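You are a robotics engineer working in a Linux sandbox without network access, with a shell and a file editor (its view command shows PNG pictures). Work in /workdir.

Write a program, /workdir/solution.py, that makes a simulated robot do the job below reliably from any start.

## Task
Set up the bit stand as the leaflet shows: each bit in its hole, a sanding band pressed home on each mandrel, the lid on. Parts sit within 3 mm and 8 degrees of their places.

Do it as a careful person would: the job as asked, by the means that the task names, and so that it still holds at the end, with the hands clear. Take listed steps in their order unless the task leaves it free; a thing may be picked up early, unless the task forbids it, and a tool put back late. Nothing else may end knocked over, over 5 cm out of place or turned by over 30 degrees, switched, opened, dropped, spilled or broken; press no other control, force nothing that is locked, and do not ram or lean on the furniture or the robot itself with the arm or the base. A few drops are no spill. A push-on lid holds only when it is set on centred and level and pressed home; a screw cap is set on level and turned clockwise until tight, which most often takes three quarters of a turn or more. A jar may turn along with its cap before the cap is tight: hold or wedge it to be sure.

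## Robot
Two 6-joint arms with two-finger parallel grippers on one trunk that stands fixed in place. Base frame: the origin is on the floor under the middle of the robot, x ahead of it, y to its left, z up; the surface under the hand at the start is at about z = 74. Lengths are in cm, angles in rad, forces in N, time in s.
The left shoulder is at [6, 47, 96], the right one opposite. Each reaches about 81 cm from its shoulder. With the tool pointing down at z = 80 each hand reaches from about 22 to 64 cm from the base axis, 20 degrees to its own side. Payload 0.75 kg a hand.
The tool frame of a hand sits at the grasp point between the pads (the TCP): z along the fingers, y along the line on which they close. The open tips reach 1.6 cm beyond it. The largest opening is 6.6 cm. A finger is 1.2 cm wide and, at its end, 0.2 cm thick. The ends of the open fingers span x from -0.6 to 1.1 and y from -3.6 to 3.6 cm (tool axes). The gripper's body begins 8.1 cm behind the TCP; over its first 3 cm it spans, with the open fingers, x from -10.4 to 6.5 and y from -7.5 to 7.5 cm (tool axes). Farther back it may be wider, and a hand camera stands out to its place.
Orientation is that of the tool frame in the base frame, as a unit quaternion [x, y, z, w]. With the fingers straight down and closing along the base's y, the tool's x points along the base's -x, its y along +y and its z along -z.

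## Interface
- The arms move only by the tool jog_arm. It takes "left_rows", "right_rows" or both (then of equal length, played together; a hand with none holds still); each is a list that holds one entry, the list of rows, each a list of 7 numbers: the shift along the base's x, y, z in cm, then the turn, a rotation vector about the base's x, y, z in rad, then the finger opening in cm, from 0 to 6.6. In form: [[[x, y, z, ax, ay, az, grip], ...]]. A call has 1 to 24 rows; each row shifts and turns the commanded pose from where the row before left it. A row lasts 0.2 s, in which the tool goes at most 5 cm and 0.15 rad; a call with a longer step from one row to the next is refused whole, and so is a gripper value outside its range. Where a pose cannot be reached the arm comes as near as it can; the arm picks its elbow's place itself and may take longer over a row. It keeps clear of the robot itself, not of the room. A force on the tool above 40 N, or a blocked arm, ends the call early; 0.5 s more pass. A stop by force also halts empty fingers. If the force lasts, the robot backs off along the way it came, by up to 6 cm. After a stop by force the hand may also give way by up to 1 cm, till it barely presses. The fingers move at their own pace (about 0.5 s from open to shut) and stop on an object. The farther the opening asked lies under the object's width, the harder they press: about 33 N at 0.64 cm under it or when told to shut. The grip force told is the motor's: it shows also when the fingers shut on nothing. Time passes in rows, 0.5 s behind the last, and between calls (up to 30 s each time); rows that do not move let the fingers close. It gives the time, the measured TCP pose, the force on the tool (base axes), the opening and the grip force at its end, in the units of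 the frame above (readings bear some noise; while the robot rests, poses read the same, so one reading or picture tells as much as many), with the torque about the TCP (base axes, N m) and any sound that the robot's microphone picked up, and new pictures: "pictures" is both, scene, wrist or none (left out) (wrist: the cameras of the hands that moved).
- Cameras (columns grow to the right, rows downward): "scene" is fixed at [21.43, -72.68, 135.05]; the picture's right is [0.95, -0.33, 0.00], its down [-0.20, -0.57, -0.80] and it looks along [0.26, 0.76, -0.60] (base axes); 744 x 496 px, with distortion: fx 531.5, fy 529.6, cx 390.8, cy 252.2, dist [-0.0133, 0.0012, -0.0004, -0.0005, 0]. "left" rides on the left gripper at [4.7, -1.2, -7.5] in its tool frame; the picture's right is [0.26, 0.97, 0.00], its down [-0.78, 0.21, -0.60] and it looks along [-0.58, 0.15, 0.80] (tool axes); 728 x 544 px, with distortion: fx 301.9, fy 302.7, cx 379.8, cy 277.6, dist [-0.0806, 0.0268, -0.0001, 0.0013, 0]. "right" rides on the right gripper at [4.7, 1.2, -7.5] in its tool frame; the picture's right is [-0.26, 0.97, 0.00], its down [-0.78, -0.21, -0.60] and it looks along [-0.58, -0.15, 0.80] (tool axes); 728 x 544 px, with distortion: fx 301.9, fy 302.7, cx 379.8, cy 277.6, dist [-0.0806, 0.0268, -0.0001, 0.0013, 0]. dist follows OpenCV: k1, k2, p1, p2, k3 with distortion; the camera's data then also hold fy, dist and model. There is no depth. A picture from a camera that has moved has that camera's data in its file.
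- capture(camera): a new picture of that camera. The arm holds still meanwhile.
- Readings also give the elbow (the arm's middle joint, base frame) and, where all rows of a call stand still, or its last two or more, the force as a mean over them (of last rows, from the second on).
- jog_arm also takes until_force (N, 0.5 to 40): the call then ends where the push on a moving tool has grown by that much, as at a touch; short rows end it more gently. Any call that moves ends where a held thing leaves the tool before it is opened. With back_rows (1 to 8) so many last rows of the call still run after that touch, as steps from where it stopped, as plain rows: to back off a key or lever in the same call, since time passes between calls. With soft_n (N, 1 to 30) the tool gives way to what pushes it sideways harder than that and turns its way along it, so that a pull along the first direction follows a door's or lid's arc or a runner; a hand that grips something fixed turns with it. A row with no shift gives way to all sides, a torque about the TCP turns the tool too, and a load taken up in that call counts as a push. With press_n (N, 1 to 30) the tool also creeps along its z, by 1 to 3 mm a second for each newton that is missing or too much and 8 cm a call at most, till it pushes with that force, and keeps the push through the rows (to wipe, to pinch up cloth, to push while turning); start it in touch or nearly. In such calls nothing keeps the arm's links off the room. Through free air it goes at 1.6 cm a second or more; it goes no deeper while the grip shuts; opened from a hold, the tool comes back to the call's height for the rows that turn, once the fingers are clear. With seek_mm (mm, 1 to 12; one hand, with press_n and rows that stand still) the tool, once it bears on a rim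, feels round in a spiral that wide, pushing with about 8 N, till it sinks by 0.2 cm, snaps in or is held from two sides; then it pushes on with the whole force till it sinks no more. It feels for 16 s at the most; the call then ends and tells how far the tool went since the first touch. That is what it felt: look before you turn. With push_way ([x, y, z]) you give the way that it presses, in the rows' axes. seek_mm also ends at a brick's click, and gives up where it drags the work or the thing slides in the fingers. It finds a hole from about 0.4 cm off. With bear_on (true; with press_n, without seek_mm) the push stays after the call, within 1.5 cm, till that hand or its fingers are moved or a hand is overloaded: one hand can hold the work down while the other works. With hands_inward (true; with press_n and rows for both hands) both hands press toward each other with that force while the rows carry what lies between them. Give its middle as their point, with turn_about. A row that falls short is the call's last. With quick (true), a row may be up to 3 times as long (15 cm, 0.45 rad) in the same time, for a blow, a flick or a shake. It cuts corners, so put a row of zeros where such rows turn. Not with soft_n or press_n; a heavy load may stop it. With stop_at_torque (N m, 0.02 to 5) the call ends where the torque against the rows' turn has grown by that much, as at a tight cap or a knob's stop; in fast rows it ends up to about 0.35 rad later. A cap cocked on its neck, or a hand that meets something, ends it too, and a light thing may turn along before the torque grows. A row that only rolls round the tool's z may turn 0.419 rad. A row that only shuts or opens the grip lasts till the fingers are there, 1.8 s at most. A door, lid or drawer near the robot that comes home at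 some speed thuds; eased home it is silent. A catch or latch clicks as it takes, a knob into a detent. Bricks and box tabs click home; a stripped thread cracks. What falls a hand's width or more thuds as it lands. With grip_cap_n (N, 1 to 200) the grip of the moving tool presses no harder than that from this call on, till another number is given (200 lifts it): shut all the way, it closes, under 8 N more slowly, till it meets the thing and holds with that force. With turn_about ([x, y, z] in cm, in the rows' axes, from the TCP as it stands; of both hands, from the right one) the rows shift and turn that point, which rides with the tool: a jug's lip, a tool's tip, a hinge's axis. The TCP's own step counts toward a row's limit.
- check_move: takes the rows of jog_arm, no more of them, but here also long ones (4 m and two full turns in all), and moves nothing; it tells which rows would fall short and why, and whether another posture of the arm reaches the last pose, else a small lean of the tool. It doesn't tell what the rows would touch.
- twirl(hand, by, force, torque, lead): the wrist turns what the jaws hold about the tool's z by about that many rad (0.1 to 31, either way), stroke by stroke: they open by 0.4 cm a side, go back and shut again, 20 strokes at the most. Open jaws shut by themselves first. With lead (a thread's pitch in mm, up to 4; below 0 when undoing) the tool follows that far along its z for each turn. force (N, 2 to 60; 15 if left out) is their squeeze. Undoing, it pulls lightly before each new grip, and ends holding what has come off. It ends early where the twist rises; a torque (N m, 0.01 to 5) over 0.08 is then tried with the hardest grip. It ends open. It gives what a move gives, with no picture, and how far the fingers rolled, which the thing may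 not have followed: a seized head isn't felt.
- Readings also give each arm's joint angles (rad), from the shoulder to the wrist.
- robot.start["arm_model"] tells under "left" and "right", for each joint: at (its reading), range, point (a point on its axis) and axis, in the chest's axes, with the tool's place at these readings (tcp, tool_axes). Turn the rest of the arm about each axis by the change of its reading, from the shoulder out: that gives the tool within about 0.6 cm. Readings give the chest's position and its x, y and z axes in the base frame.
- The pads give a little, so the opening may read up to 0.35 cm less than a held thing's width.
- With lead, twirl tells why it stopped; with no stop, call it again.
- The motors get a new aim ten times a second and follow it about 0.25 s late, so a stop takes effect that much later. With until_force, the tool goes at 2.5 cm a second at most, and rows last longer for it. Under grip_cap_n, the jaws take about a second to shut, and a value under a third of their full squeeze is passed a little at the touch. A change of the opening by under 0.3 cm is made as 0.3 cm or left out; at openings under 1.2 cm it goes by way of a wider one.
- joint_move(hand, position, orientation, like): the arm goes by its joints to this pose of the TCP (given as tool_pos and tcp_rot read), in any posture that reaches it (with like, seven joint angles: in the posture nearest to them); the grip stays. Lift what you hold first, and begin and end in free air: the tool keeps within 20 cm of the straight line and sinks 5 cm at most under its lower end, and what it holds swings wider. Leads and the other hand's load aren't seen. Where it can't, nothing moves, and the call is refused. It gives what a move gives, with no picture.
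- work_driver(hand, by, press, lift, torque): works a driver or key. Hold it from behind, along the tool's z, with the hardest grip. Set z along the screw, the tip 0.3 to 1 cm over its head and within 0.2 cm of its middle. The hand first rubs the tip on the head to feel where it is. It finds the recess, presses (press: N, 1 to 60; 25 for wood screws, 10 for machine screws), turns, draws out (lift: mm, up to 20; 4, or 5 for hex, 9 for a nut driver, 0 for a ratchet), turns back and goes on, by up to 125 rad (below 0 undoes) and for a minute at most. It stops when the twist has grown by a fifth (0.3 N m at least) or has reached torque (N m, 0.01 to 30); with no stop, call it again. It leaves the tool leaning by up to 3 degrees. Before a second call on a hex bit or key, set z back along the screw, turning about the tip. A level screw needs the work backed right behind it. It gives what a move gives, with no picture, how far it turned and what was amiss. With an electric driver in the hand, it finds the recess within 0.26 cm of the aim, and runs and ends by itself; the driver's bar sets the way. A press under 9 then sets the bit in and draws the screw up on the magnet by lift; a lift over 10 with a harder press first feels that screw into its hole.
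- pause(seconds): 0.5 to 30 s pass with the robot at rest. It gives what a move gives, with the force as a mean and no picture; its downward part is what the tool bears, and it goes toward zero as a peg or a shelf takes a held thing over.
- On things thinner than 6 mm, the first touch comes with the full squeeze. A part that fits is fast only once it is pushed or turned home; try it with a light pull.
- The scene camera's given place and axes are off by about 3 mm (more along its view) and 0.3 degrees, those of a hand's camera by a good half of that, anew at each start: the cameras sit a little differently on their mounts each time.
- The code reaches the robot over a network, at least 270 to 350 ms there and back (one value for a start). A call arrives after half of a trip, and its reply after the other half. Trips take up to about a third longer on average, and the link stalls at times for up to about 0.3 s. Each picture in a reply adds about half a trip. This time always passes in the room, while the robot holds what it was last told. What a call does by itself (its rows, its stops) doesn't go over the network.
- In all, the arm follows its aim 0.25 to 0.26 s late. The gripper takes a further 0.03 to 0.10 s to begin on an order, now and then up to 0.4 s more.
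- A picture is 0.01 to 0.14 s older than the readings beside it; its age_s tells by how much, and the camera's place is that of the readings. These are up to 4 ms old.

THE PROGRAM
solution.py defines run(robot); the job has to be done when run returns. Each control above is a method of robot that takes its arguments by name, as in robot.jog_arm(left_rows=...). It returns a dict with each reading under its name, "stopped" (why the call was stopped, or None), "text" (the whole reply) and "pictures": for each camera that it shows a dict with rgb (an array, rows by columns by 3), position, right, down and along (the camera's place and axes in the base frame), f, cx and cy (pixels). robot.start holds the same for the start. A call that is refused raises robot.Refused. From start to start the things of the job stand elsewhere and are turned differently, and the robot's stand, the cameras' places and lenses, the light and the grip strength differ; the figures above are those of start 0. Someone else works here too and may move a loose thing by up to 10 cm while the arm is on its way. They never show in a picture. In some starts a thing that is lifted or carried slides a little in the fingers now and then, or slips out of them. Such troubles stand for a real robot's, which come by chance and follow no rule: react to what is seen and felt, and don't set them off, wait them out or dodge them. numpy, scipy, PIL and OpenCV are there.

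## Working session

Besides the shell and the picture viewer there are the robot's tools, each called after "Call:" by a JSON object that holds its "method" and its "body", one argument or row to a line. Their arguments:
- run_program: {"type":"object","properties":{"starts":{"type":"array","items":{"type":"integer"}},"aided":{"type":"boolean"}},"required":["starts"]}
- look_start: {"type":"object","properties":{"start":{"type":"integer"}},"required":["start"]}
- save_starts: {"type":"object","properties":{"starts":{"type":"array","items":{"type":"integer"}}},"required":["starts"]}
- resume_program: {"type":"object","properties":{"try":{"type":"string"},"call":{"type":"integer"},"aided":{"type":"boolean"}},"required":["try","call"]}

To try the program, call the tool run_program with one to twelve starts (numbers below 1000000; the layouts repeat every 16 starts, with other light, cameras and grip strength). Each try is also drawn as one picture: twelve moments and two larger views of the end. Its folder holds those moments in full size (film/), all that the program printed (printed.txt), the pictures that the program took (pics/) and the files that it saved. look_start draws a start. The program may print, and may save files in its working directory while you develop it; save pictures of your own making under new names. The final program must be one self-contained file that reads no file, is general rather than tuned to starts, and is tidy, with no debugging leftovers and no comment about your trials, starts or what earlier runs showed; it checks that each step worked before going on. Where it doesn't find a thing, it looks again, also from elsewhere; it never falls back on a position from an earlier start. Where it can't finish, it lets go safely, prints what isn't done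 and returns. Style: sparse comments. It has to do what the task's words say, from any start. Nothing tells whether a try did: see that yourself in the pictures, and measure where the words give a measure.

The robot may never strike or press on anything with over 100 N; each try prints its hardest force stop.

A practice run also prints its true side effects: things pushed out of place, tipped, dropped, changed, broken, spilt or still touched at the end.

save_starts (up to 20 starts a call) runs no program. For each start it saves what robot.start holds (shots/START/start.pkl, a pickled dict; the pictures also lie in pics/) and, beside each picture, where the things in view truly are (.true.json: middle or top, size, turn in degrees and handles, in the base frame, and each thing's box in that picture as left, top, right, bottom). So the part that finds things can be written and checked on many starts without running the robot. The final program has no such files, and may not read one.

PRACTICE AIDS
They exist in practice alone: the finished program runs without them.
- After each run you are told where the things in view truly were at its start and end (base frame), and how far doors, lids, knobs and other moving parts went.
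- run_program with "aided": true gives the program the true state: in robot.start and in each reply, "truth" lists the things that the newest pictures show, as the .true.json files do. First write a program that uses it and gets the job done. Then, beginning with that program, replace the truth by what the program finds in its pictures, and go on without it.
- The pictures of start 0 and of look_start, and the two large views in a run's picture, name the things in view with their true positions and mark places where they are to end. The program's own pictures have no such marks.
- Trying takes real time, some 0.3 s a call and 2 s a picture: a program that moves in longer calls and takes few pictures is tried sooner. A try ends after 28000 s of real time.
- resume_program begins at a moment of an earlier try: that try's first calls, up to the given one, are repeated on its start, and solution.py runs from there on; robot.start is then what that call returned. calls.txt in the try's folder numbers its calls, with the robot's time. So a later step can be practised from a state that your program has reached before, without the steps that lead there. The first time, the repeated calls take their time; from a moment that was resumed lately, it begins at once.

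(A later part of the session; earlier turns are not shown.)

```bash
cd /workdir && ls && wc -l src/*.py && cat solution.py && cat build.py
```

```text
__pycache__
build.py
core.py
data.py
dbg.py
dev.py
dv.py
ed.py
exp1.py
exp10.py
exp11.py
exp12.py
exp13.py
exp2.py
exp3.py
exp4.py
exp5.py
exp6.py
exp7.py
exp8.py
exp9.py
geo.py
kin.py
mont.py
pics
plot.py
pnp.pkl
replay.py
rr.py
runs
shots
show.py
solution.py
src
start0
sv.py
t1.py
t10.py
t11.py
t12.py
t13.py
t14.py
t15.py
t16.py
t2.py
t20.py
t21.py
t22.py
t23.py
t24.py
t25.py
t26.py
t27.py
t28.py
t29.py
t3.py
t30.py
t31.py
t32.py
t33.py
t34.py
t35.py
t36.py
t37.py
t38.py
t39.py
t4.py
t40.py
t41.py
t42.py
t5.py
t6.py
t7.py
t8.py
t9.py
v
vis.py
zoom.py
   82 src/a_geometry.py
  133 src/b_shapes.py
  162 src/c_view.py
  224 src/d_arm.py
  153 src/e_world.py
  139 src/f_find.py
  304 src/g_scene.py
  306 src/h_handling.py
   58 src/i_job.py
 1561 total
import sys, traceback; sys.path.append('/workdir')
from dev import Log
import exp13 as exp
def run(robot):
    robot=Log(robot); out=sys.stdout; sys.stdout=open('out.txt','w',buffering=1)
    try: exp.run(robot)
    except Exception: traceback.print_exc(file=sys.stdout)
    finally: robot.save(); sys.stdout.close(); sys.stdout=out
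import glob,sys
files=sorted(glob.glob('/workdir/src/[a-z]_*.py'))
open('/workdir/core.py','w').write(''.join(open(f).read() for f in files).rstrip()+'\n')
```

```bash
cd /workdir && cat src/a_geometry.py src/b_shapes.py src/c_view.py
```

```text
"""Sets up the bit stand: mandrels, sanding bands, the other bits, then the lid."""
import contextlib
import copy
import functools
import itertools

import cv2
import numpy as np
from scipy.optimize import linear_sum_assignment
from scipy.spatial import cKDTree
from scipy.spatial.transform import Rotation

TABLE = 74.0
UP = np.array([0.0, 0.0, 1.0])


# ---------------------------------------------------------------- geometry

def norm(v):
    return np.linalg.norm(v, axis=-1)


def unit(v):
    return v / np.maximum(norm(v), 1e-12)[..., None]


def turn(v):
    return cv2.Rodrigues(np.asarray(v, float))[0]


def rotvec(R):
    return Rotation.from_matrix(R).as_rotvec()


def rz(a):
    c, s = np.cos(a), np.sin(a)
    return np.array([[c, -s, 0], [s, c, 0], [0, 0, 1.0]])


def ry(a):
    c, s = np.cos(a), np.sin(a)
    return np.array([[c, 0, s], [0, 1.0, 0], [-s, 0, c]])


def wrap(a, period=2 * np.pi):
    return (a + period / 2) % period - period / 2


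def bearing(v):
    return np.arctan2(v[1], v[0])


def swing(a, b):
    """The smallest rotation that takes direction a to direction b."""
    axis = np.cross(unit(a), unit(b))
    if norm(axis) < 1e-9:
        return np.eye(3) if a @ b > 0 else np.diag([1.0, -1, -1])
    return turn(unit(axis) * np.arctan2(norm(axis), unit(a) @ unit(b)))


def stance(azimuth, tilt, over=False):
    """Tool pointing down, leant toward an azimuth, with its camera under the fingers or over them."""
    R = rz(azimuth) @ ry(np.pi - tilt)
    return R @ rz(np.pi) if over else R


def ring(r, z, at=(0, 0), n=16):
    a = np.arange(n) * 2 * np.pi / n
    return np.c_[at[0] + r * np.cos(a), at[1] + r * np.sin(a), np.full(n, z)]


def slab(a, b, heights, corner=0.01, at=(0, 0)):
    t = np.linspace(0, np.pi / 2, 5)
    rim = np.vstack([np.c_[sx * (a - corner + corner * np.cos(t)), sy * (b - corner + corner * np.sin(t))]
                     for sx in (1, -1) for sy in (1, -1)]) + at
    return np.vstack([np.c_[rim, np.full(len(rim), z)] for z in heights])


def lathe(*profile):
    return np.vstack([ring(r, z) for z, r in profile])


# ---------------------------------------------------------------- shapes of things

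class Shape:
    """Convex pieces as (vertices, layer, colour of inside minus outside). Higher layers hide lower ones."""

    def __init__(self, pieces):
        self.pieces = pieces
        self.V = np.vstack([p[0] for p in pieces])
        self.first = np.cumsum([0] + [len(p[0]) for p in pieces])
        self.sharp = np.ones(len(self.V))


ANY = np.zeros(3)
BRIGHT = unit(np.ones(3))
DARK = -BRIGHT
COPPER = unit(np.array([1, -0.4, -0.6]))
LABEL = unit(np.array([0.1, -1, -0.5]))

DECK = 2.6
FOAM = 2.4
TRAY = 0.8
LID_TOP, KNOB_TOP = 4.45, 5.8
BAND_LENGTH, BAND_RADIUS = 1.3, 0.4
FLANGE = 2.74
SHANK = 0.1175
BACK_ROW = [(x, 1.7) for x in (-5.1, -1.7, 1.7, 5.1)]
FRONT_ROW = [(x, -1.7) for x in (-5.1, -1.7, 1.7, 5.1)]
SLOTS = [(x, y) for y in (2, -2) for x in (-5.4, -1.8, 1.8, 5.4)]
PEGS = [(x, -5.8) for x in (-5.4, -1.8, 1.8, 5.4)]

# The leaflet's plan, left to right as seen from the label.
BAND_ORDER = ['brown', 'yellow', 'pink', 'blue']
BIT_ORDER = ['flame', 'carbide', 'polisher', 'brush']

# Logarithms of red and of blue over green.
TINTS = {'brown': (0.29, -0.15), 'yellow': (0.14, -0.89), 'pink': (0.34, 0.11), 'blue': (-0.32, 0.29),
         'lid': (0.2, -0.06), 'label': (0.54, 0.18), 'carbide': (0.21, -0.84), 'polisher': (-0.68, -0.3),
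         'brush': (0.33, 0.56), 'flame': (0.013, -0.024), 'mandrel': (-0.003, 0.006)}

HEADS = {
    'mandrel': [lathe((2.66, 0.41), (FLANGE, 0.41)), lathe((FLANGE, 0.305), (3.78, 0.305), (4.0, 0.228))],
    'flame': [lathe((2.72, 0.13), (2.99, 0.29), (3.3, 0.325), (3.72, 0.25), (4.06, 0.15), (4.2, 0.03))],
    'carbide': [lathe((2.8, 0.35), (4.02, 0.35), (4.1, 0.28))],
    'polisher': [lathe((2.7, 0.35), (2.96, 0.47), (3.53, 0.41), (4.04, 0.25), (4.3, 0.13))],
    'brush': [lathe((2.7, 0.22), (4.22, 0.49))],
}


def bit_shape(kind, sunk=0.0, shank=DARK):
    return Shape([(lathe((sunk, SHANK), (2.75, SHANK)), 0, shank)] + [(V, 0, ANY) for V in HEADS[kind]])


def band_shape(colour, eye):
    end = BAND_LENGTH if eye[2] > 0 else 0
    rgb = np.exp(np.insert(TINTS[colour], 1, 0))
    pieces = [(lathe((0, BAND_RADIUS), (BAND_LENGTH, BAND_RADIUS)), 0, 2 * unit(rgb - rgb.mean()))]
    if abs(unit(eye - end * UP)[2]) > 0.45:
        pieces.append((ring(0.32, end), 1, ANY))
    return Shape(pieces)


def bore(at, eye):
    """The dark of a countersunk hole as it shows from the eye, drawn on the deck."""
    P = ring(0.136, DECK - 0.135, at, 12)
    P += (eye - P) * 0.135 / max(eye[2] - P[0, 2], 0.5)
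    d = P[:, :2] - at
    P[:, :2] = at + d * np.minimum(1, 0.275 / norm(d))[:, None]
    return P


def base_shape(eye):
    pieces = [(slab(8, 4.6, (0, 1.81)), 0, COPPER),
              (np.vstack([slab(7.15, 3.75, (1.81, DECK - 0.03), 0.4), slab(7.12, 3.72, [DECK], 0.4)]), 1, -COPPER),
              (slab(7.135, 3.735, [DECK - 0.015], 0.4), 2, BRIGHT),
              (slab(1.495, 0.29, [DECK + 0.02], at=(0, -3.1)), 3, LABEL)]
    shape = Shape(pieces + [(bore(h, eye), 3, DARK) for h in BACK_ROW + FRONT_ROW])
    for start in shape.first[:2]:
        shape.sharp[start:start + 20] = 0.05  # shadows blur the lower edges
    return shape


def board_shape():
    return Shape([(slab(9, 5.5, (0, 0.79), 1.0), 0, DARK), (slab(7.2, 3.395, (0.79, FOAM)), 1, DARK),
                  (slab(7.2, 3.395, [FOAM]), 2, ANY)] + [(ring(0.255, FOAM, s, 12), 3, DARK) for s in SLOTS])


def tray_shape():
    pegs = [(lathe((TRAY, 0.28), (1.2, 0.28)) + [*at, 0], 1, DARK) for at in PEGS]
    return Shape([(slab(9.5, 8.5, (0, TRAY), 1.0), 0, DARK)] + pegs)


def lid_shape():
    knob = lathe((LID_TOP, 0.77), (KNOB_TOP - 0.1, 0.9), (KNOB_TOP, 0.82))
    return Shape([(slab(7.55, 4.15, (0, LID_TOP), 0.6), 0, DARK), (knob, 1, 1.5 * COPPER)])


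def finger_pieces(opening):
    wedge = np.array([[0.85, 0, 1.58], [-0.14, 0, 1.53], [0.85, 0.18, 1.58], [-0.14, 0.18, 1.53],
                      [-2.73, 0.72, -5.57], [-2.73, 2.9, -5.57], [2.05, 0.7, -4.57], [2.05, 2.91, -4.57]])
    boss = np.vstack([ring(1.28, y, (1.45, -5.04))[:, [0, 2, 1]] for y in (0.81, 2.65)])
    block = np.array(list(itertools.product((-2.3, 2.7), (0.8, 2.6), (-5.6, -7.0))))
    return [((V + [0, opening / 2, 0]) * [1, side, 1], 0, DARK) for side in (-1, 1) for V in (wedge, boss, block)]


def box(x, y, z):
    return np.array(list(itertools.product(x, y, z)), float)


BODY = [box((-2.8, 2.8), (-7.5, 7.5), (-11, -7.2)), box((2, 6.5), (-3, 3), (-11, -7)),
        box((-10.4, -2), (-2.8, 2.8), (-14, -8.1)), box((-3.5, 3.5), (-4, 4), (-24, -11))]


def hand_shape(opening):
    return Shape(finger_pieces(opening) + [(V, 0, DARK) for V in BODY])


@functools.lru_cache(None)
def hand_cloud(opening):
    """Points over the hand, and the room that each of them should keep."""
    points = []
    for V, _, _ in finger_pieces(opening)[::3]:
        for t in (0, 0.06, 0.14, 0.24, 0.36, 0.5, 0.66, 0.83, 1):
            a, b, c, d = V[:4] * (1 - t) + V[[6, 4, 7, 5]] * t
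            points += [a, b, c, d, (c + d) / 2]
    points += [p for V, _, _ in finger_pieces(opening)[1::3] for p in V[::4]]
    for V in BODY:
        low, high = V.min(0), V.max(0)
        grid = box(*[np.linspace(a, b, int((b - a) / 2.2) + 2) for a, b in zip(low, high)])
        points += list(grid[((grid == low) | (grid == high)).any(1)])
    points = np.array(points)
    return points, np.clip(0.1 * (1.5 - points[:, 2]), 0, 0.7)


# ---------------------------------------------------------------- pictures

class View:
    def __init__(self, pic, R, o, gain=1.0):
        self.rgb = cv2.GaussianBlur(pic['rgb'].astype(np.float32) * np.float32(gain), (0, 0), 0.6)
        self.f = np.array([pic['f'], pic.get('fy', pic['f'])])
        self.c = np.array([pic['cx'], pic['cy']])
        self.dist = np.array(pic.get('dist', np.zeros(5)), float)
        self.R, self.o = R, o
        self.hidden = np.zeros(self.rgb.shape[:2], np.uint8)

    def tints(self):
        logs = np.log(self.rgb + 10)
        return logs[..., ::2] - logs[..., 1:2]

    def pix(self, X):
        C = (X - self.o) @ self.R
        n = C[..., :2] / np.maximum(C[..., 2:], 0.5)
        x, y = n[..., 0], n[..., 1]
        k1, k2, p1, p2, k3 = self.dist
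        r = np.minimum(x * x + y * y, 3.0)
        return np.stack([x * k + 2 * p1 * x * y + p2 * (r + 2 * x * x), y * k + p1 * (r + 2 * y * y) + 2 * p2 * x * y], -1) * self.f + self.c

    def rays(self, uv):
        n = (np.asarray(uv, float).reshape(-1, 1, 2) - self.c) / self.f
        n = cv2.undistortPointsIter(n, np.eye(3), self.dist, None, None, (3, 20, 1e-9)).reshape(-1, 2)
        return unit(np.c_[n, np.ones(len(n))]) @ self.R.T

    def on_plane(self, uv, z):
        d = self.rays(uv)
        return self.o + d * ((z - self.o[2]) / np.minimum(d[:, 2], -1e-3))[:, None]

    def sample(self, uv, image=None):
        image = self.rgb if image is None else image
        m = np.ascontiguousarray(uv.reshape(-1, 2).T, np.float32)
        pad = -m.shape[1] % 256
        m = np.pad(m, ((0, 0), (0, pad))).reshape(2, -1, 256)
        out = cv2.remap(image, m[0], m[1], cv2.INTER_LINEAR, borderMode=cv2.BORDER_REPLICATE)
        return out.reshape(-1, *image.shape[2:])[:uv.size // 2].reshape(*uv.shape[:-1], *image.shape[2:])

    def sees(self, uv):
        h, w = self.hidden.shape
        u, v = np.clip(np.rint(uv), -1, 9999).astype(int).T
        inside = (u > 2) & (u < w - 3) & (v > 2) & (v < h - 3)
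        return inside & (self.hidden[v.clip(0, h - 1), u.clip(0, w - 1)] == 0)

    def cover(self, shape, V, grow=2, mask=None):
        mask = np.zeros_like(self.hidden) if mask is None else mask
        uv = np.clip(self.pix(V), -3000, 3000)
        for a, b in zip(shape.first, shape.first[1:]):
            hull = cv2.convexHull(np.rint(uv[a:b]).astype(np.int32))
            cv2.fillConvexPoly(mask, hull, 1)
            if grow:
                cv2.polylines(mask, [hull], True, 1, 2 * grow)
        return mask

    def masked(self, things):
        view = copy.copy(self)
        view.hidden = self.hidden.copy()
        for thing in things:
            self.cover(*thing.model(self.o), mask=view.hidden)
        return view

    def outline(self, shape, V, step=3.0):
        """Visible outline samples: two vertex indices, the share between them, pixel, outward normal, colour weights."""
        rays = unit(V - self.o)
        axis = unit(rays.mean(0))
        for _ in range(20):
            if (rays @ axis).min() < 0.1:
                axis = unit(axis + 0.15 * rays[(rays @ axis).argmin()])
        frame = swing(UP, axis)
        flat = lambda X: (X - self.o) @ frame[:, :2] * 300 / np.maximum((X - self.o) @ frame[:, 2:], 0.01)
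        uv, hulls = flat(V), []
        for (_, layer, w), a, b in zip(shape.pieces, shape.first, shape.first[1:]):
            i = a + cv2.convexHull(uv[a:b].astype(np.float32), returnPoints=False).ravel()
            j = np.roll(i, -1)
            keep = norm(uv[j] - uv[i]) > 1e-3
            if keep.sum() > 2:
                hulls.append((i[keep], j[keep], unit(uv[j] - uv[i])[keep, ::-1] * [1, -1], layer, w))
        out = []
        for k, (i, j, outward, layer, w) in enumerate(hulls):
            ends = np.r_[0, np.cumsum(350 * norm(rays[j] - rays[i]))]
            count = max(6, int(ends[-1] / step))
            s = (np.arange(count) + 0.5) * ends[-1] / count
            e = np.searchsorted(ends, s) - 1
            t = ((s - ends[e]) / np.diff(ends)[e])[:, None]
            X = V[i[e]] * (1 - t) + V[j[e]] * t
            p = self.pix(X)
            n = unit(self.pix(X + 0.01 * unit(V[j[e]] - V[i[e]])) - p + 1e-12)[:, ::-1] * [1, -1]
            ok = self.sees(p) & (unit(X - self.o) @ self.R[:, 2] > 0.45)
            beside = flat(X) + outward[e]
            for m, (i2, _, outward2, layer2, _) in enumerate(hulls):
                if m != k and layer2 >= layer:
                    ok &= (beside @ outward2.T - (uv[i2] * outward2).sum(1)).max(1) > 0
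            out.append((i[e][ok], j[e][ok], t[ok], p[ok], n[ok], np.tile(w, (ok.sum(), 1))))
        if not out:
            return [np.zeros(0, int)] * 2 + [np.zeros((0, k)) for k in (1, 2, 2, 3)]
        return [np.concatenate(c) for c in zip(*out)]

    def contrast(self, p, n, w):
        """Step in colour across an edge, and that step as a share of the brightness there."""
        a, b = self.sample(p - 0.8 * n), self.sample(p + 0.8 * n)
        d = a - b
        g = np.where(np.abs(w).sum(-1) > 0, (d * w).sum(-1), norm(d))
        return g, g / ((a + b).mean(-1) / 2 + 40)

    def edges(self, p, n, w, reach):
        s = np.arange(-reach - 0.5, reach + 0.6, 0.5)
        g, rel = self.contrast(p[:, None] + s[:, None] * n[:, None], n[:, None], w[:, None])
        peak = (g[:, 1:-1] >= g[:, :-2]) & (g[:, 1:-1] > g[:, 2:])
        merit = peak * np.sqrt(np.clip(rel[:, 1:-1], 0, 0.5)) * np.exp(-0.5 * (s[1:-1] / reach) ** 2)
        k = merit.argmax(1) + 1
        r = np.arange(len(p))
        a, b, c = g[r, k - 1], g[r, k], g[r, k + 1]
        shift = s[k] + 0.25 * np.clip((a - c) / np.minimum(a - 2 * b + c, -1e-6), -1, 1)
        return shift, (merit.max(1) > 0) * np.clip((rel[r, k] - 0.03) / 0.1, 0, 1)

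    def match(self, shape, V, reach, step=1.5):
        """Best shift of a shape's outline in the picture, with its score from 0 to 1."""
        _, _, _, p, n, w = self.outline(shape, V, 4.0)
        if len(p) < 6:
            return np.zeros(2), 0.0
        k = slice(None, None, len(p) // 150 + 1)
        s = np.arange(-int(reach / step), int(reach / step) + 1) * step
        grid = np.stack(np.meshgrid(s, s), -1).reshape(-1, 2)
        score = np.clip(self.contrast(p[k] + grid[:, None], n[k], w[k])[1] / 0.2, 0, 1).mean(1)
        best = (score * (1 - 0.15 * (grid ** 2).sum(1) / max(reach, 1) ** 2)).argmax()
        return grid[best], score[best]


def fit(views, shape, place, sigma, x=None, reaches=(4, 3, 2, 1.5), step=3.0):
    """Fits parameters x (prior 0 +- sigma) so that the vertices place(x) lie on edges in the views."""
    sigma = np.asarray(sigma, float)
    x = np.zeros(len(sigma)) if x is None else np.array(x, float)
    for reach in reaches:
        V = place(x)
        steps = [place(x + d) for d in np.diag(sigma * 1e-3)]
        J, shift, weight, total = [], [], [], 0
        for view in views:
            i, j, t, p, n, w = view.outline(shape, V, step)
            if len(i):
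                J.append(np.array([((view.pix(W[i] * (1 - t) + W[j] * t) - p) * n).sum(1) * 1e3 for W in steps]).T)
                s, c = view.edges(p, n, w, reach)
                sharp = np.minimum(shape.sharp[i], shape.sharp[j]) if reach < 6 else np.ones(len(i))
                shift.append(s)
                weight.append(c * sharp)
                total += sharp.sum()
        if not J:
            return x, 0.0, np.diag(sigma ** 2), 0
        J, shift, weight = np.vstack(J), np.concatenate(shift), np.concatenate(weight)
        d = np.zeros(len(x))
        for scale in np.maximum(reach / np.array([1, 2, 3, 4, 4]), 1.0):
            w = weight / (1 + ((shift - J @ d) / scale) ** 2) ** 2
            H = (J.T * w) @ J + np.eye(len(x))
            d = np.linalg.solve(H, J.T @ (w * shift) - x / sigma)
        x = x + d * sigma
    hit = weight * (np.abs(shift - J @ d) < 0.8)
    return x, hit.sum() / total, np.linalg.inv(H) * np.outer(sigma, sigma), hit.sum()
```

```bash
cd /workdir && cat src/d_arm.py
```

```text
# ---------------------------------------------------------------- arms

class Trouble(Exception):
    pass


class Blocked(Trouble):
    pass


UPPER_ARM, FOREARM, HAND = np.array([5.955, 0, 30.0]), 30.0, 19.972
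LOW = np.array([-3.0, -1.7, 0.1, -2.9, 0.12, -2.97])
HIGH = np.array([3.0, 1.19, 2.65, 2.9, 2.12, 2.97])
PLAY = np.array([0.0024, 0.012, 0.0065, 0.003, 0.004, 0.003])
TIP = np.array([0.35, 0, 1.55])
WIDE = 6.6


class Arm:
    """One arm. Poses are true ones: the readings with the joints' offsets added."""

    def __init__(self, link, side):
        self.link, self.side = link, side
        self.sign = -1 if side == 'left' else 1
        self.shoulder = np.array([6, -47 * self.sign, 0]) + np.round(link.reply['chest position'], 1)
        self.offsets = np.zeros(6)
        self.bias = np.zeros(3)
        self.aim_p, self.aim_R = self.read('tool_pos'), stance(0, 0)
        self.grip = WIDE
        self.held = None
        self.free = 0.0
        self.slack = np.zeros(6)
        picture = link.reply['pictures'][side]
        R = Rotation.from_quat(self.read('tcp_rot')).as_matrix()
        self.cam_R = Rotation.from_matrix(R.T @ np.array([picture[k] for k in ('right', 'down', 'along')]).T).as_matrix()
        self.cam_p = (picture['position'] - self.read('tool_pos')) @ R
        self.seat_camera(picture)

    def read(self, name):
        return np.array(self.link.reply[f'{self.side}_{name}'], float)

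    def width(self):
        return float(self.read('grip_width'))

    def joints(self):
        return np.delete(self.read('joint angles'), 2)

    def forward(self, q):
        """Tool position and axes, and a point and an axis for each joint."""
        R1 = rz(self.sign * q[0])
        elbow = self.shoulder + R1 @ ry(q[1]) @ UPPER_ARM
        R3 = R1 @ ry(q[1] + q[2])
        wrist = elbow + FOREARM * R3[:, 2]
        R4 = R3 @ rz(self.sign * q[3])
        R = R4 @ ry(q[4]) @ rz(self.sign * q[5])
        points = np.array([self.shoulder, self.shoulder, elbow, wrist, wrist, wrist])
        axes = np.array([self.sign * UP, R1[:, 1], R1[:, 1], self.sign * R3[:, 2], R4[:, 1], self.sign * R[:, 2]])
        return wrist + HAND * R[:, 2], R, points, axes

    def inverse(self, p, R):
        d = p - HAND * R[:, 2] - self.shoulder
        upper, crook = norm(UPPER_ARM), np.arctan2(UPPER_ARM[0], UPPER_ARM[2])
        bend = np.arccos(np.clip((d @ d - upper ** 2 - FOREARM ** 2) / (2 * upper * FOREARM), -1, 1))
        lean = np.arctan2(norm(d[:2]), d[2]) - np.arctan2(FOREARM * np.sin(bend), upper + FOREARM * np.cos(bend)) - crook
        M = (rz(bearing(d)) @ ry(lean + bend + crook)).T @ R
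        return np.array([self.sign * bearing(d), lean, bend + crook, self.sign * np.arctan2(M[1, 2], M[0, 2]),
                         np.arccos(np.clip(M[2, 2], -1, 1)), self.sign * np.arctan2(M[2, 1], -M[2, 0])])

    def ease(self, p, R):
        """How comfortably a pose is reached: 1 is easy, below 0 is out of reach."""
        q = self.inverse(p, R) - self.offsets
        return min(1.0, (q[2] - 0.55) / 0.4, (q[4] - 0.2) / 0.25, (np.minimum(q - LOW, HIGH - q) / 0.15).min())

    def heading(self, point):
        return bearing(point - self.shoulder)

    def pose(self):
        q = self.joints()
        p, R = self.forward(q + self.offsets)[:2]
        return p + self.read('tool_pos') - self.forward(q)[0] + self.bias, R

    def point(self, local):
        p, R = self.pose()
        return p + R @ local

    def command(self, p, R):
        """The joint command under which the tool comes down to rest at a true pose."""
        lever = norm((p - 10 * R[:, 2] - self.shoulder)[:2])
        return self.inverse(p, R) - self.offsets - [0, 0.00066 * lever - 0.038, -0.007, 0, 0.022, 0]

    def send(self, rows, **options):
        """Plays rows, and tells why they were stopped if they were."""
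        for k in range(0, len(rows), 24):
            part = [[float(v) for v in row] for row in rows[k:k + 24]]
            lag = self.lag()
            stopped = self.link.jog(**{f'{self.side}_rows': [part]}, **options)
            if stopped:
                self.aim_p = self.read('tool_pos')
                self.aim_R = Rotation.from_quat(self.read('tcp_rot')).as_matrix()
                self.slack = np.zeros(6)
                return stopped
            for row in part:
                self.aim_p, self.aim_R = self.aim_p + row[:3], turn(row[3:6]) @ self.aim_R
            self.slack = np.clip(self.slack + self.lag() - lag, -PLAY, PLAY)
        return None

    def lag(self):
        return self.inverse(self.aim_p, self.aim_R) - self.joints()

    def rows_through(self, poses):
        rows, p0, R0 = [], self.aim_p, self.aim_R
        for p, R in poses:
            step = np.r_[p - p0, rotvec(R @ R0.T)]
            n = int(max(norm(step[:3]) / 4.5, norm(step[3:]) / 0.14)) + 1
            rows += [[*step / n, self.grip]] * n
            p0, R0 = p, R
        return rows

    def rows_along(self, *moves, step=0.5):
        rows = []
        for move in moves:
            n = int(norm(move) / step) + 1
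            rows += [[*np.asarray(move) / n, 0, 0, 0, self.grip]] * n
        return rows

    def shift(self, *moves, step=0.5, **options):
        return self.send(self.rows_along(*moves, step=step), **options)

    def lift(self, height, step=0.4):
        """Rises straight after a descent, taking up the joints' play first."""
        q = self.inverse(self.aim_p, self.aim_R)
        way = self.inverse(self.aim_p + UP, self.aim_R) - q
        slack = 1.7 * PLAY * np.clip(way / 0.004, -1, 1)
        return self.send(self.rows_through([self.forward(q + slack)[:2]]) + self.rows_along(height * UP, step=step))

    def swivel(self, S, about):
        """Turns the tool by S about one of its points."""
        return self.send(self.rows_through([(self.aim_p + (np.eye(3) - S) @ self.aim_R @ about, S @ self.aim_R)]))

    def sink(self, local, goal, force=5.0, step=0.15, patience=0):
        """Steps a point of the tool straight down to a goal. Tells whether it got there before the push grew by force.
        With patience, it feels about for that many steps under that push."""
        across = self.sign * rz(self.heading(goal))[:, 1] * norm((goal - self.shoulder)[:2])
        felt = 0
        for _ in range(60 + patience):
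            miss = goal + min(0.008 * felt, 0.08) * rz(0.5 * felt)[:, 0] - self.point(local)
            if miss[2] > -0.04:
                return True
            move = np.r_[np.clip(0.5 * miss[:2], -0.25, 0.25), max(-step if miss[2] > -1.6 else -0.3, miss[2] - 0.05)]
            way = np.clip(miss @ unit(across) / 0.06, -1, 1)
            move += way * across * max(0.8 * PLAY[0] - np.sign(way) * self.slack[0], 0)
            if self.push() > force:
                felt += 1
                move[2] = 0.1 * (self.push() > force + 3)
            if felt > patience or self.shift(move, step=1):
                break
        return False

    def press(self, forces):
        """Presses down harder and harder until something is heard to go home, then rests where it is."""
        for force in forces:
            if self.link.heard:
                break
            stopped = self.send([[0] * 7] * 8, press_n=force, soft_n=2, push_way=[0, 0, -1])
            for _ in range(3 * (force == forces[-1] or bool(self.link.heard))):
                stopped = stopped or self.shift(-0.4 * UP, step=0.1, until_force=0.5)  # a stop makes the command known again
        self.send(self.rows_through([self.forward(self.command(self.pose()[0] - self.bias, self.pose()[1]))[:2]]))
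        self.slack = PLAY * np.sign(self.inverse(self.aim_p - UP, self.aim_R) - self.inverse(self.aim_p, self.aim_R))
        return bool(self.link.heard)

    def rise(self, height):
        """Lifts the tool and lets it down a little, so that it is ready to sink again."""
        self.lift(height + 1.0)
        self.shift(-1.6 * UP)
        self.tare()

    def tare(self):
        self.free = self.read('contact_force')[2]

    def push(self):
        return self.read('contact_force')[2] - self.free

    def set_grip(self, opening, **options):
        self.grip = opening
        self.send([[0, 0, 0, 0, 0, 0, opening]] * 3, **options)
        return self.width()

    def camera(self, p, R):
        return R @ self.cam_R, p + R @ self.cam_p

    def seat_camera(self, picture):
        """Finds the camera's seat on its mount from the outline of the fingers."""
        view = View(picture, self.cam_R, self.cam_p)
        height, width = view.hidden.shape
        view.hidden[int(0.8 * height):] = view.hidden[:, :width // 5] = view.hidden[:, -width // 6:] = 1
        wedges = Shape(finger_pieces(self.width())[::3])
        x, score, _, _ = fit([view], wedges, lambda x: (wedges.V - view.o - x[:3]) @ turn(x[3:]) + view.o,
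                             [0.2] * 3 + [0.003] * 3, reaches=(20, 14, 9, 5, 3, 2, 2))
        if score > 0.8:
            self.cam_p, self.cam_R = self.cam_p + x[:3], turn(x[3:]) @ self.cam_R
        self.lens = View(picture, self.cam_R, self.cam_p)
        pixels = self.lens.rgb[:height // 3:4, ::4].reshape(-1, 3)
        self.gain = 190 / np.median(pixels[pixels.sum(1) > np.percentile(pixels.sum(1), 40)], axis=0)


class Link:
    """The robot, with its newest readings."""

    def __init__(self, robot):
        self.robot, self.reply, self.heard = robot, robot.start, []

    def jog(self, **arguments):
        try:
            self.reply = self.robot.jog_arm(**arguments)
        except self.robot.Refused as reason:
            raise Trouble(f'a move was refused: {reason}')
        self.heard += [self.reply['heard']] if self.reply.get('heard') else []
        return self.reply['stopped']

    def pictures(self, arms):
        self.jog(pictures='wrist', **{f'{arm.side}_rows': [[[0, 0, 0, 0, 0, 0, arm.grip]]] for arm in arms})
        return [self.reply['pictures'][arm.side] for arm in arms]
```

```bash
cd /workdir && cat src/e_world.py src/f_find.py
```

```text
# ---------------------------------------------------------------- things and the arms' calibration

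class Thing:
    """Its frame lies at the middle of its foot, and rides on its carrier: a hand, another thing or None."""

    def __init__(self, kind, t, R=np.eye(3), carrier=None, colour=None):
        self.kind, self.colour = kind, colour
        self.sunk = self.score = 0.0
        self.put(np.array(t, float), R, carrier)

    def __str__(self):
        return f'{self.colour} band' if self.colour else self.kind

    def pose(self):
        if self.carrier is None:
            return self.t, self.R
        p, R = self.carrier.pose()
        return p + R @ self.t, R @ self.R

    def put(self, t, R, carrier):
        p, S = (np.zeros(3), np.eye(3)) if carrier is None else carrier.pose()
        self.t, self.R, self.carrier = (t - p) @ S, S.T @ R, carrier

    def at(self, *local):
        t, R = self.pose()
        return t + R @ np.r_[(0, 0, *np.hstack(local))[-3:]]

    def axis(self):
        return self.pose()[1][:, 2]

    def stands(self):
        return abs(self.axis()[2]) > 0.7

    def yaw(self):
        return bearing(self.pose()[1][:, 0 if self.stands() else 2])

    def shape(self, eye):
        if self.kind in HEADS:
            return bit_shape(self.kind, self.sunk, ANY if self.sunk else DARK)
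        if self.kind in ('base', 'band'):
            return band_shape(self.colour, eye) if self.colour else base_shape(eye)
        return {'board': board_shape, 'tray': tray_shape, 'lid': lid_shape}[self.kind]()

    def model(self, eye=1e3 * UP):
        t, R = self.pose()
        shape = self.shape((eye - t) @ R)
        return shape, shape.V @ R.T + t

    def blocks(self):
        """Upright blocks round the thing: middle, x axis, half sizes and top."""
        shape, V = self.model()
        frame = rz(self.yaw())
        for a, b in list(zip(shape.first, shape.first[1:]))[:{'band': 1, 'base': 2, 'board': 2}.get(self.kind)]:
            low, high = (V[a:b] @ frame).min(0), (V[a:b] @ frame).max(0)
            yield [*(frame @ (low + high) / 2)[:2], *frame[:2, 0], *(high - low)[:2] / 2, high[2]]

    def refine(self, views, sigma, pivot, frame=np.eye(3), reaches=(4, 3, 2, 1.5)):
        """Fits shifts along and turns about the frame's axes, and gives the share of the outline that was found."""
        (t, R), c = self.pose(), self.at(pivot)
        shape, V = self.model(views[0].o)
        x, score, _, _ = fit(views, shape, lambda x: (V - c) @ turn(frame @ x[3:]).T + c + frame @ x[:3],
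                             np.maximum(sigma, 1e-5), reaches=reaches, step=1.5)
        S = turn(frame @ x[3:])
        self.put(S @ (t - c) + c + frame @ x[:3], S @ R, self.carrier)
        return score


LOOSE, ROUGH = [1, 1, 1, 0.05, 0.05, 0.05], [0.4, 0.4, 0.4, 0.02, 0.02, 0.02]
NUDGED, KNOWN = [0.4, 0.4, 0.15, 0.005, 0.005, 0.02], [0.15, 0.15, 0.15, 0.005, 0.005, 0.005]


class Sight:
    """Where a thing seems to be in one view, fitted from a guess that may be off by some pixels."""

    def __init__(self, view, thing, search, sigma):
        t, R = thing.pose()
        if search:
            middle = view.pix(t + 2 * UP)
            S = swing(*view.rays([middle, middle + view.match(*thing.model(view.o), search, 2)[0]]))
            t, R = S @ (t - view.o) + view.o, S @ R
        for reaches in ((10, 8, 6, 4), (3, 2, 2)) if search else ((5, 3, 2, 2),):
            shape = thing.shape((view.o - t) @ R)
            V = shape.V @ R.T
            x, self.score, self.cover, self.count = fit([view], shape, lambda x: V @ turn(x[3:]).T + t + x[:3],
                                                        sigma, reaches=reaches)
            t, R = t + x[:3], turn(x[3:]) @ R
        self.t, self.R, self.thing = t, R, thing

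    def good(self):
        return self.score > 0.3 and self.count > 60


class Calibration:
    """Finds the joints' offsets from sights of flat things, which mostly stay put between sights."""

    PRIOR = np.array([0.025, 0.02, 0.02, 0.06, 0.03, 0.04])

    def __init__(self, arms):
        self.arms, self.sights = arms, []

    def add(self, arm, sight):
        p, R = arm.pose()
        q = arm.joints()
        sight.arm, sight.q, sight.rest = arm, q, arm.read('tool_pos') - arm.forward(q)[0]
        sight.local_t, sight.local_R = (sight.t - p) @ R, R.T @ sight.R
        sight.place = np.r_[sight.t[:2], bearing(sight.R[:, 0])]
        known = len([s for s in self.sights if s.arm is arm]) >= 8
        shift = np.r_[sight.t[:2] - sight.thing.at(0)[:2], 10 * wrap(sight.place[2] - sight.thing.yaw())]
        sight.moved = norm(shift) > (0.5 if known else 4)
        self.sights.append(sight)
        del self.sights[20:-30]
        for k in range(6):
            self.improve(k > 1)
        sight.thing.put(np.r_[sight.place[:2], TABLE], rz(sight.place[2]), None)

    def improve(self, robust):
        size = 12 + 3 * len(self.sights)
        H, g = np.zeros((size, size)), np.zeros(size)

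        def term(columns, J, miss, noise, tail):
            W = np.linalg.inv(noise)
            if tail:
                W = W / (1 + miss @ W @ miss / tail)
            H[np.ix_(columns, columns)] += J.T @ W @ J
            g[columns] -= J.T @ W @ miss

        for k, arm in enumerate(self.arms):
            term(6 * k + np.arange(6), np.eye(6), arm.offsets, np.diag(self.PRIOR ** 2), 0)
        before = {}
        for k, sight in enumerate(self.sights):
            own, loose = 12 + 3 * k + np.arange(3), sight is self.sights[-1] and not robust
            p, R, points, axes = sight.arm.forward(sight.q + sight.arm.offsets)
            t = p + sight.rest + R @ sight.local_t
            sight.miss = np.r_[t - [*sight.place[:2], TABLE], rotvec(R @ sight.local_R @ rz(-sight.place[2]))]
            J = np.vstack([np.cross(axes, t - points).T, axes.T])
            noise = 4 * sight.cover + J @ J.T * 0.001 ** 2 + np.diag([0.03] * 3 + [0.002] * 3) ** 2
            term(np.r_[6 * self.arms.index(sight.arm) + np.arange(6), own], np.c_[J, -np.eye(6)[:, [0, 1, 5]]],
                 sight.miss, noise, 0 if loose else 15)
            if sight.thing in before:
                place, columns = before[sight.thing]
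                step = sight.place - place
                step[2] = wrap(step[2])
                if not sight.moved and norm(step * [1, 1, 10]) < 4:
                    term(np.r_[own, columns], np.c_[np.eye(3), -np.eye(3)], step,
                         np.diag([0.03, 0.03, 0.003]) ** 2, 0 if loose else 6)
            before[sight.thing] = sight.place, own
        change = np.linalg.solve(H, g)
        for k, arm in enumerate(self.arms):
            arm.offsets = arm.offsets + change[6 * k:6 * k + 6]
        for sight, step in zip(self.sights, change[12:].reshape(-1, 3)):
            sight.place = sight.place + step


# ---------------------------------------------------------------- finding things

NEAR, FAR, SIDE = 27.0, 66.0, 52.0
CELL = 0.4
GRID = np.stack(np.meshgrid(np.arange(NEAR - 6, FAR + 10, CELL), np.arange(-SIDE, SIDE, CELL), indexing='ij'), -1)
FOOTPRINT = {'base': (8, 4.6), 'board': (9, 5.5), 'tray': (9.5, 8.5), 'lid': (7.55, 4.15)}


def top_view(view, z):
    """The picture laid flat at a height, and where it shows the table's working part."""
    X = np.dstack([GRID, np.full(GRID.shape[:2], z)])
    uv = view.pix(X)
    seen = view.sees(uv.reshape(-1, 2)).reshape(uv.shape[:2]) & (unit(X - view.o) @ view.R[:, 2] > 0.55)
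    return view.sample(uv), seen & (GRID[..., 0] > NEAR) & (GRID[..., 0] < FAR + 2)


def find_flat(view, kind):
    """Likely places of the base, the bit board or the band tray, best first."""
    rgb, seen = top_view(view, TABLE + {'base': 1.8, 'board': 1.5, 'tray': TRAY}[kind])
    grey = rgb.mean(-1) + 1
    if kind == 'base':
        mark = np.clip(((rgb[..., 0] - rgb[..., 1:].mean(-1)) / grey - 0.04) / 0.1, 0, 1)
    else:
        share = grey / np.percentile(grey[seen], 70) if seen.any() else grey
        dark = np.clip((0.5 - share) / 0.15, 0, 1)
        mark = dark if kind == 'board' else np.clip((0.85 - share) / 0.1, 0, 1) - dark
    a, b = (7.2, 3.4) if kind == 'board' else FOOTPRINT[kind]
    s = np.arange(-36, 37) * CELL
    found = []
    for yaw in np.arange(0, np.pi, np.pi / 36):
        x, y = np.moveaxis(np.stack(np.meshgrid(s, s, indexing='ij'), -1) @ rz(yaw)[:2, :2], -1, 0)
        out = np.maximum(np.abs(x) - a, np.abs(y) - b)
        inside = (out < 0) & (out > (-1.0 if kind == 'base' else -3.0))
        around = (out > 0.6) & (out < 2.5) | (out < -2) & (kind == 'base')
        means = []
        for zone in (inside, around):
            total, count = (cv2.filter2D(np.float32(m), -1, np.float32(zone / zone.sum()), borderType=cv2.BORDER_CONSTANT)
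                            for m in (mark * seen, seen))
            means.append(total / np.maximum(count, 0.6 if zone is inside else 0.3))
        score = means[0] - means[1]
        k = np.unravel_index(score.argmax(), score.shape)
        found.append((score[k], np.r_[GRID[k], TABLE], yaw))
    score, t, yaw = max(found, key=lambda f: f[0])
    if score < 0.15:
        return []
    ways = {'base': 2, 'board': 1, 'tray': 4}[kind]
    return [Thing(kind, t, rz(yaw + 2 * np.pi * k / ways)) for k in range(ways)]


def label_shown(view, t, R):
    """How much pinker the deck is where the label should be than across from it."""
    spots = np.c_[np.linspace(-1.2, 1.2, 7), np.full(7, -3.1), np.full(7, DECK)]
    pink = []
    for side in (1, -1):
        uv = view.pix(spots * [1, side, 1] @ R.T + t)
        rgb = view.sample(uv)[view.sees(uv)]
        pink.append(np.median((rgb[:, 0] - rgb[:, 1]) / (rgb.mean(1) + 1)) if len(rgb) > 1 else 0.12)
    return pink[0] - pink[1]


def pegs_shown(view, t, R):
    """How many of the tray's pegs show as dark spots."""
    count = 0
    for at in PEGS:
        uv = view.pix(np.vstack([[*at, 1.1], ring(0.9, TRAY, at, 8)]) @ R.T + t)
        grey = view.sample(uv).mean(1)
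        count += view.sees(uv).all() and grey[0] < 0.85 * np.median(grey[1:])
    return count


def tint_gap(a, b):
    return np.hypot(wrap(bearing(a) - bearing(b)) / 0.1, np.log((norm(np.array(a)) + 0.01) / norm(np.array(b))) / 0.3)


def patches(view, name):
    """The patches of a view that have a thing's tint, as masks with their middles."""
    tint = np.array(TINTS[name])
    along, across = view.tints @ unit(tint), view.tints @ unit(tint[::-1] * [1, -1])
    mask = (along > 0.5 * norm(tint)) & (np.abs(across) < 0.35 * along) & (view.hidden == 0)
    _, labels, stats, middles = cv2.connectedComponentsWithStats(np.uint8(mask))
    for k in np.flatnonzero(stats[1:, 4] > 15) + 1:
        own = view.tints[labels == k]
        core = np.median(own[norm(own) >= np.median(norm(own))], axis=0)
        if tint_gap(core, tint) < 0.4 + min(tint_gap(core, other) for other in TINTS.values()):
            yield labels == k, middles[k]


def overlap(view, shape, V, patch):
    """How well a patch agrees with a shape that should be in full view."""
    inside = view.cover(shape, V, 0) > 0
    return (inside & patch).sum() / (inside | patch).sum() * view.sees(view.pix(V)).mean()


def fit_knob(view, t, sigma):
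    knob = Shape(lid_shape().pieces[1:])
    x, score, _, _ = fit([view], knob, lambda x: knob.V + t + x, [sigma, sigma, min(sigma, 0.3)], step=1.5)
    return t + x, score


def spot_knob(view, locate):
    """Where the lid's foot is, going by its knob. locate gives a first guess from a pixel on the knob."""
    knob = Shape(lid_shape().pieces[1:])
    for patch, middle in patches(view, 'lid'):
        t = locate(middle)
        if NEAR < t[0] < FAR + 3 and abs(t[1]) < SIDE and overlap(view, knob, knob.V + t, patch) > 0.55:
            t, score = fit_knob(view, t, 1.0)
            if score > 0.6:
                return t
    return None


def lid_yaw(view, t):
    """The clear lid is a little greener than both table and tray. Gives its turn, and how plainly it shows."""
    green = np.clip(cv2.GaussianBlur(view.tints @ np.float32([-1, -0.6]), (0, 0), 1.5), -0.004, 0.014)
    box = Shape(lid_shape().pieces[:1])
    around = view.cover(Shape([(lathe((0, 9.5), (LID_TOP, 9.5)), 0, ANY)]), lathe((0, 9.5), (LID_TOP, 9.5)) + t, 0) > view.hidden
    around &= norm(view.tints) < 0.08
    scores = []
    for yaw in np.arange(0, np.pi, np.pi / 60):
        inside = view.cover(box, box.V @ rz(yaw).T + t, 0)[around] > 0
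        if 200 < inside.sum() < len(inside) - 200:
            scores.append((green[around][inside].mean() - green[around][~inside].mean(), yaw))
    score, yaw = max(scores, default=(0, 0))
    return yaw, score


def name_bits(views, board):
    """The kind of bit in each of the board's slots, from the tint of its head. None if a slot was not seen."""
    head = np.vstack([ring(0.13, z, n=6) for z in (4.2, 4.5, 4.8)])
    kinds = ['mandrel'] * 4 + BIT_ORDER
    gaps = []
    for slot in SLOTS:
        seen = [view.sample(uv, view.tints) for view in views for uv in [view.pix(head + board.at(slot, 0))] if view.sees(uv).all()]
        if not seen:
            return None
        gaps.append([((np.median(np.vstack(seen), axis=0) - TINTS[kind]) ** 2).sum() for kind in kinds])
    return [kinds[k] for k in linear_sum_assignment(gaps)[1]]
```

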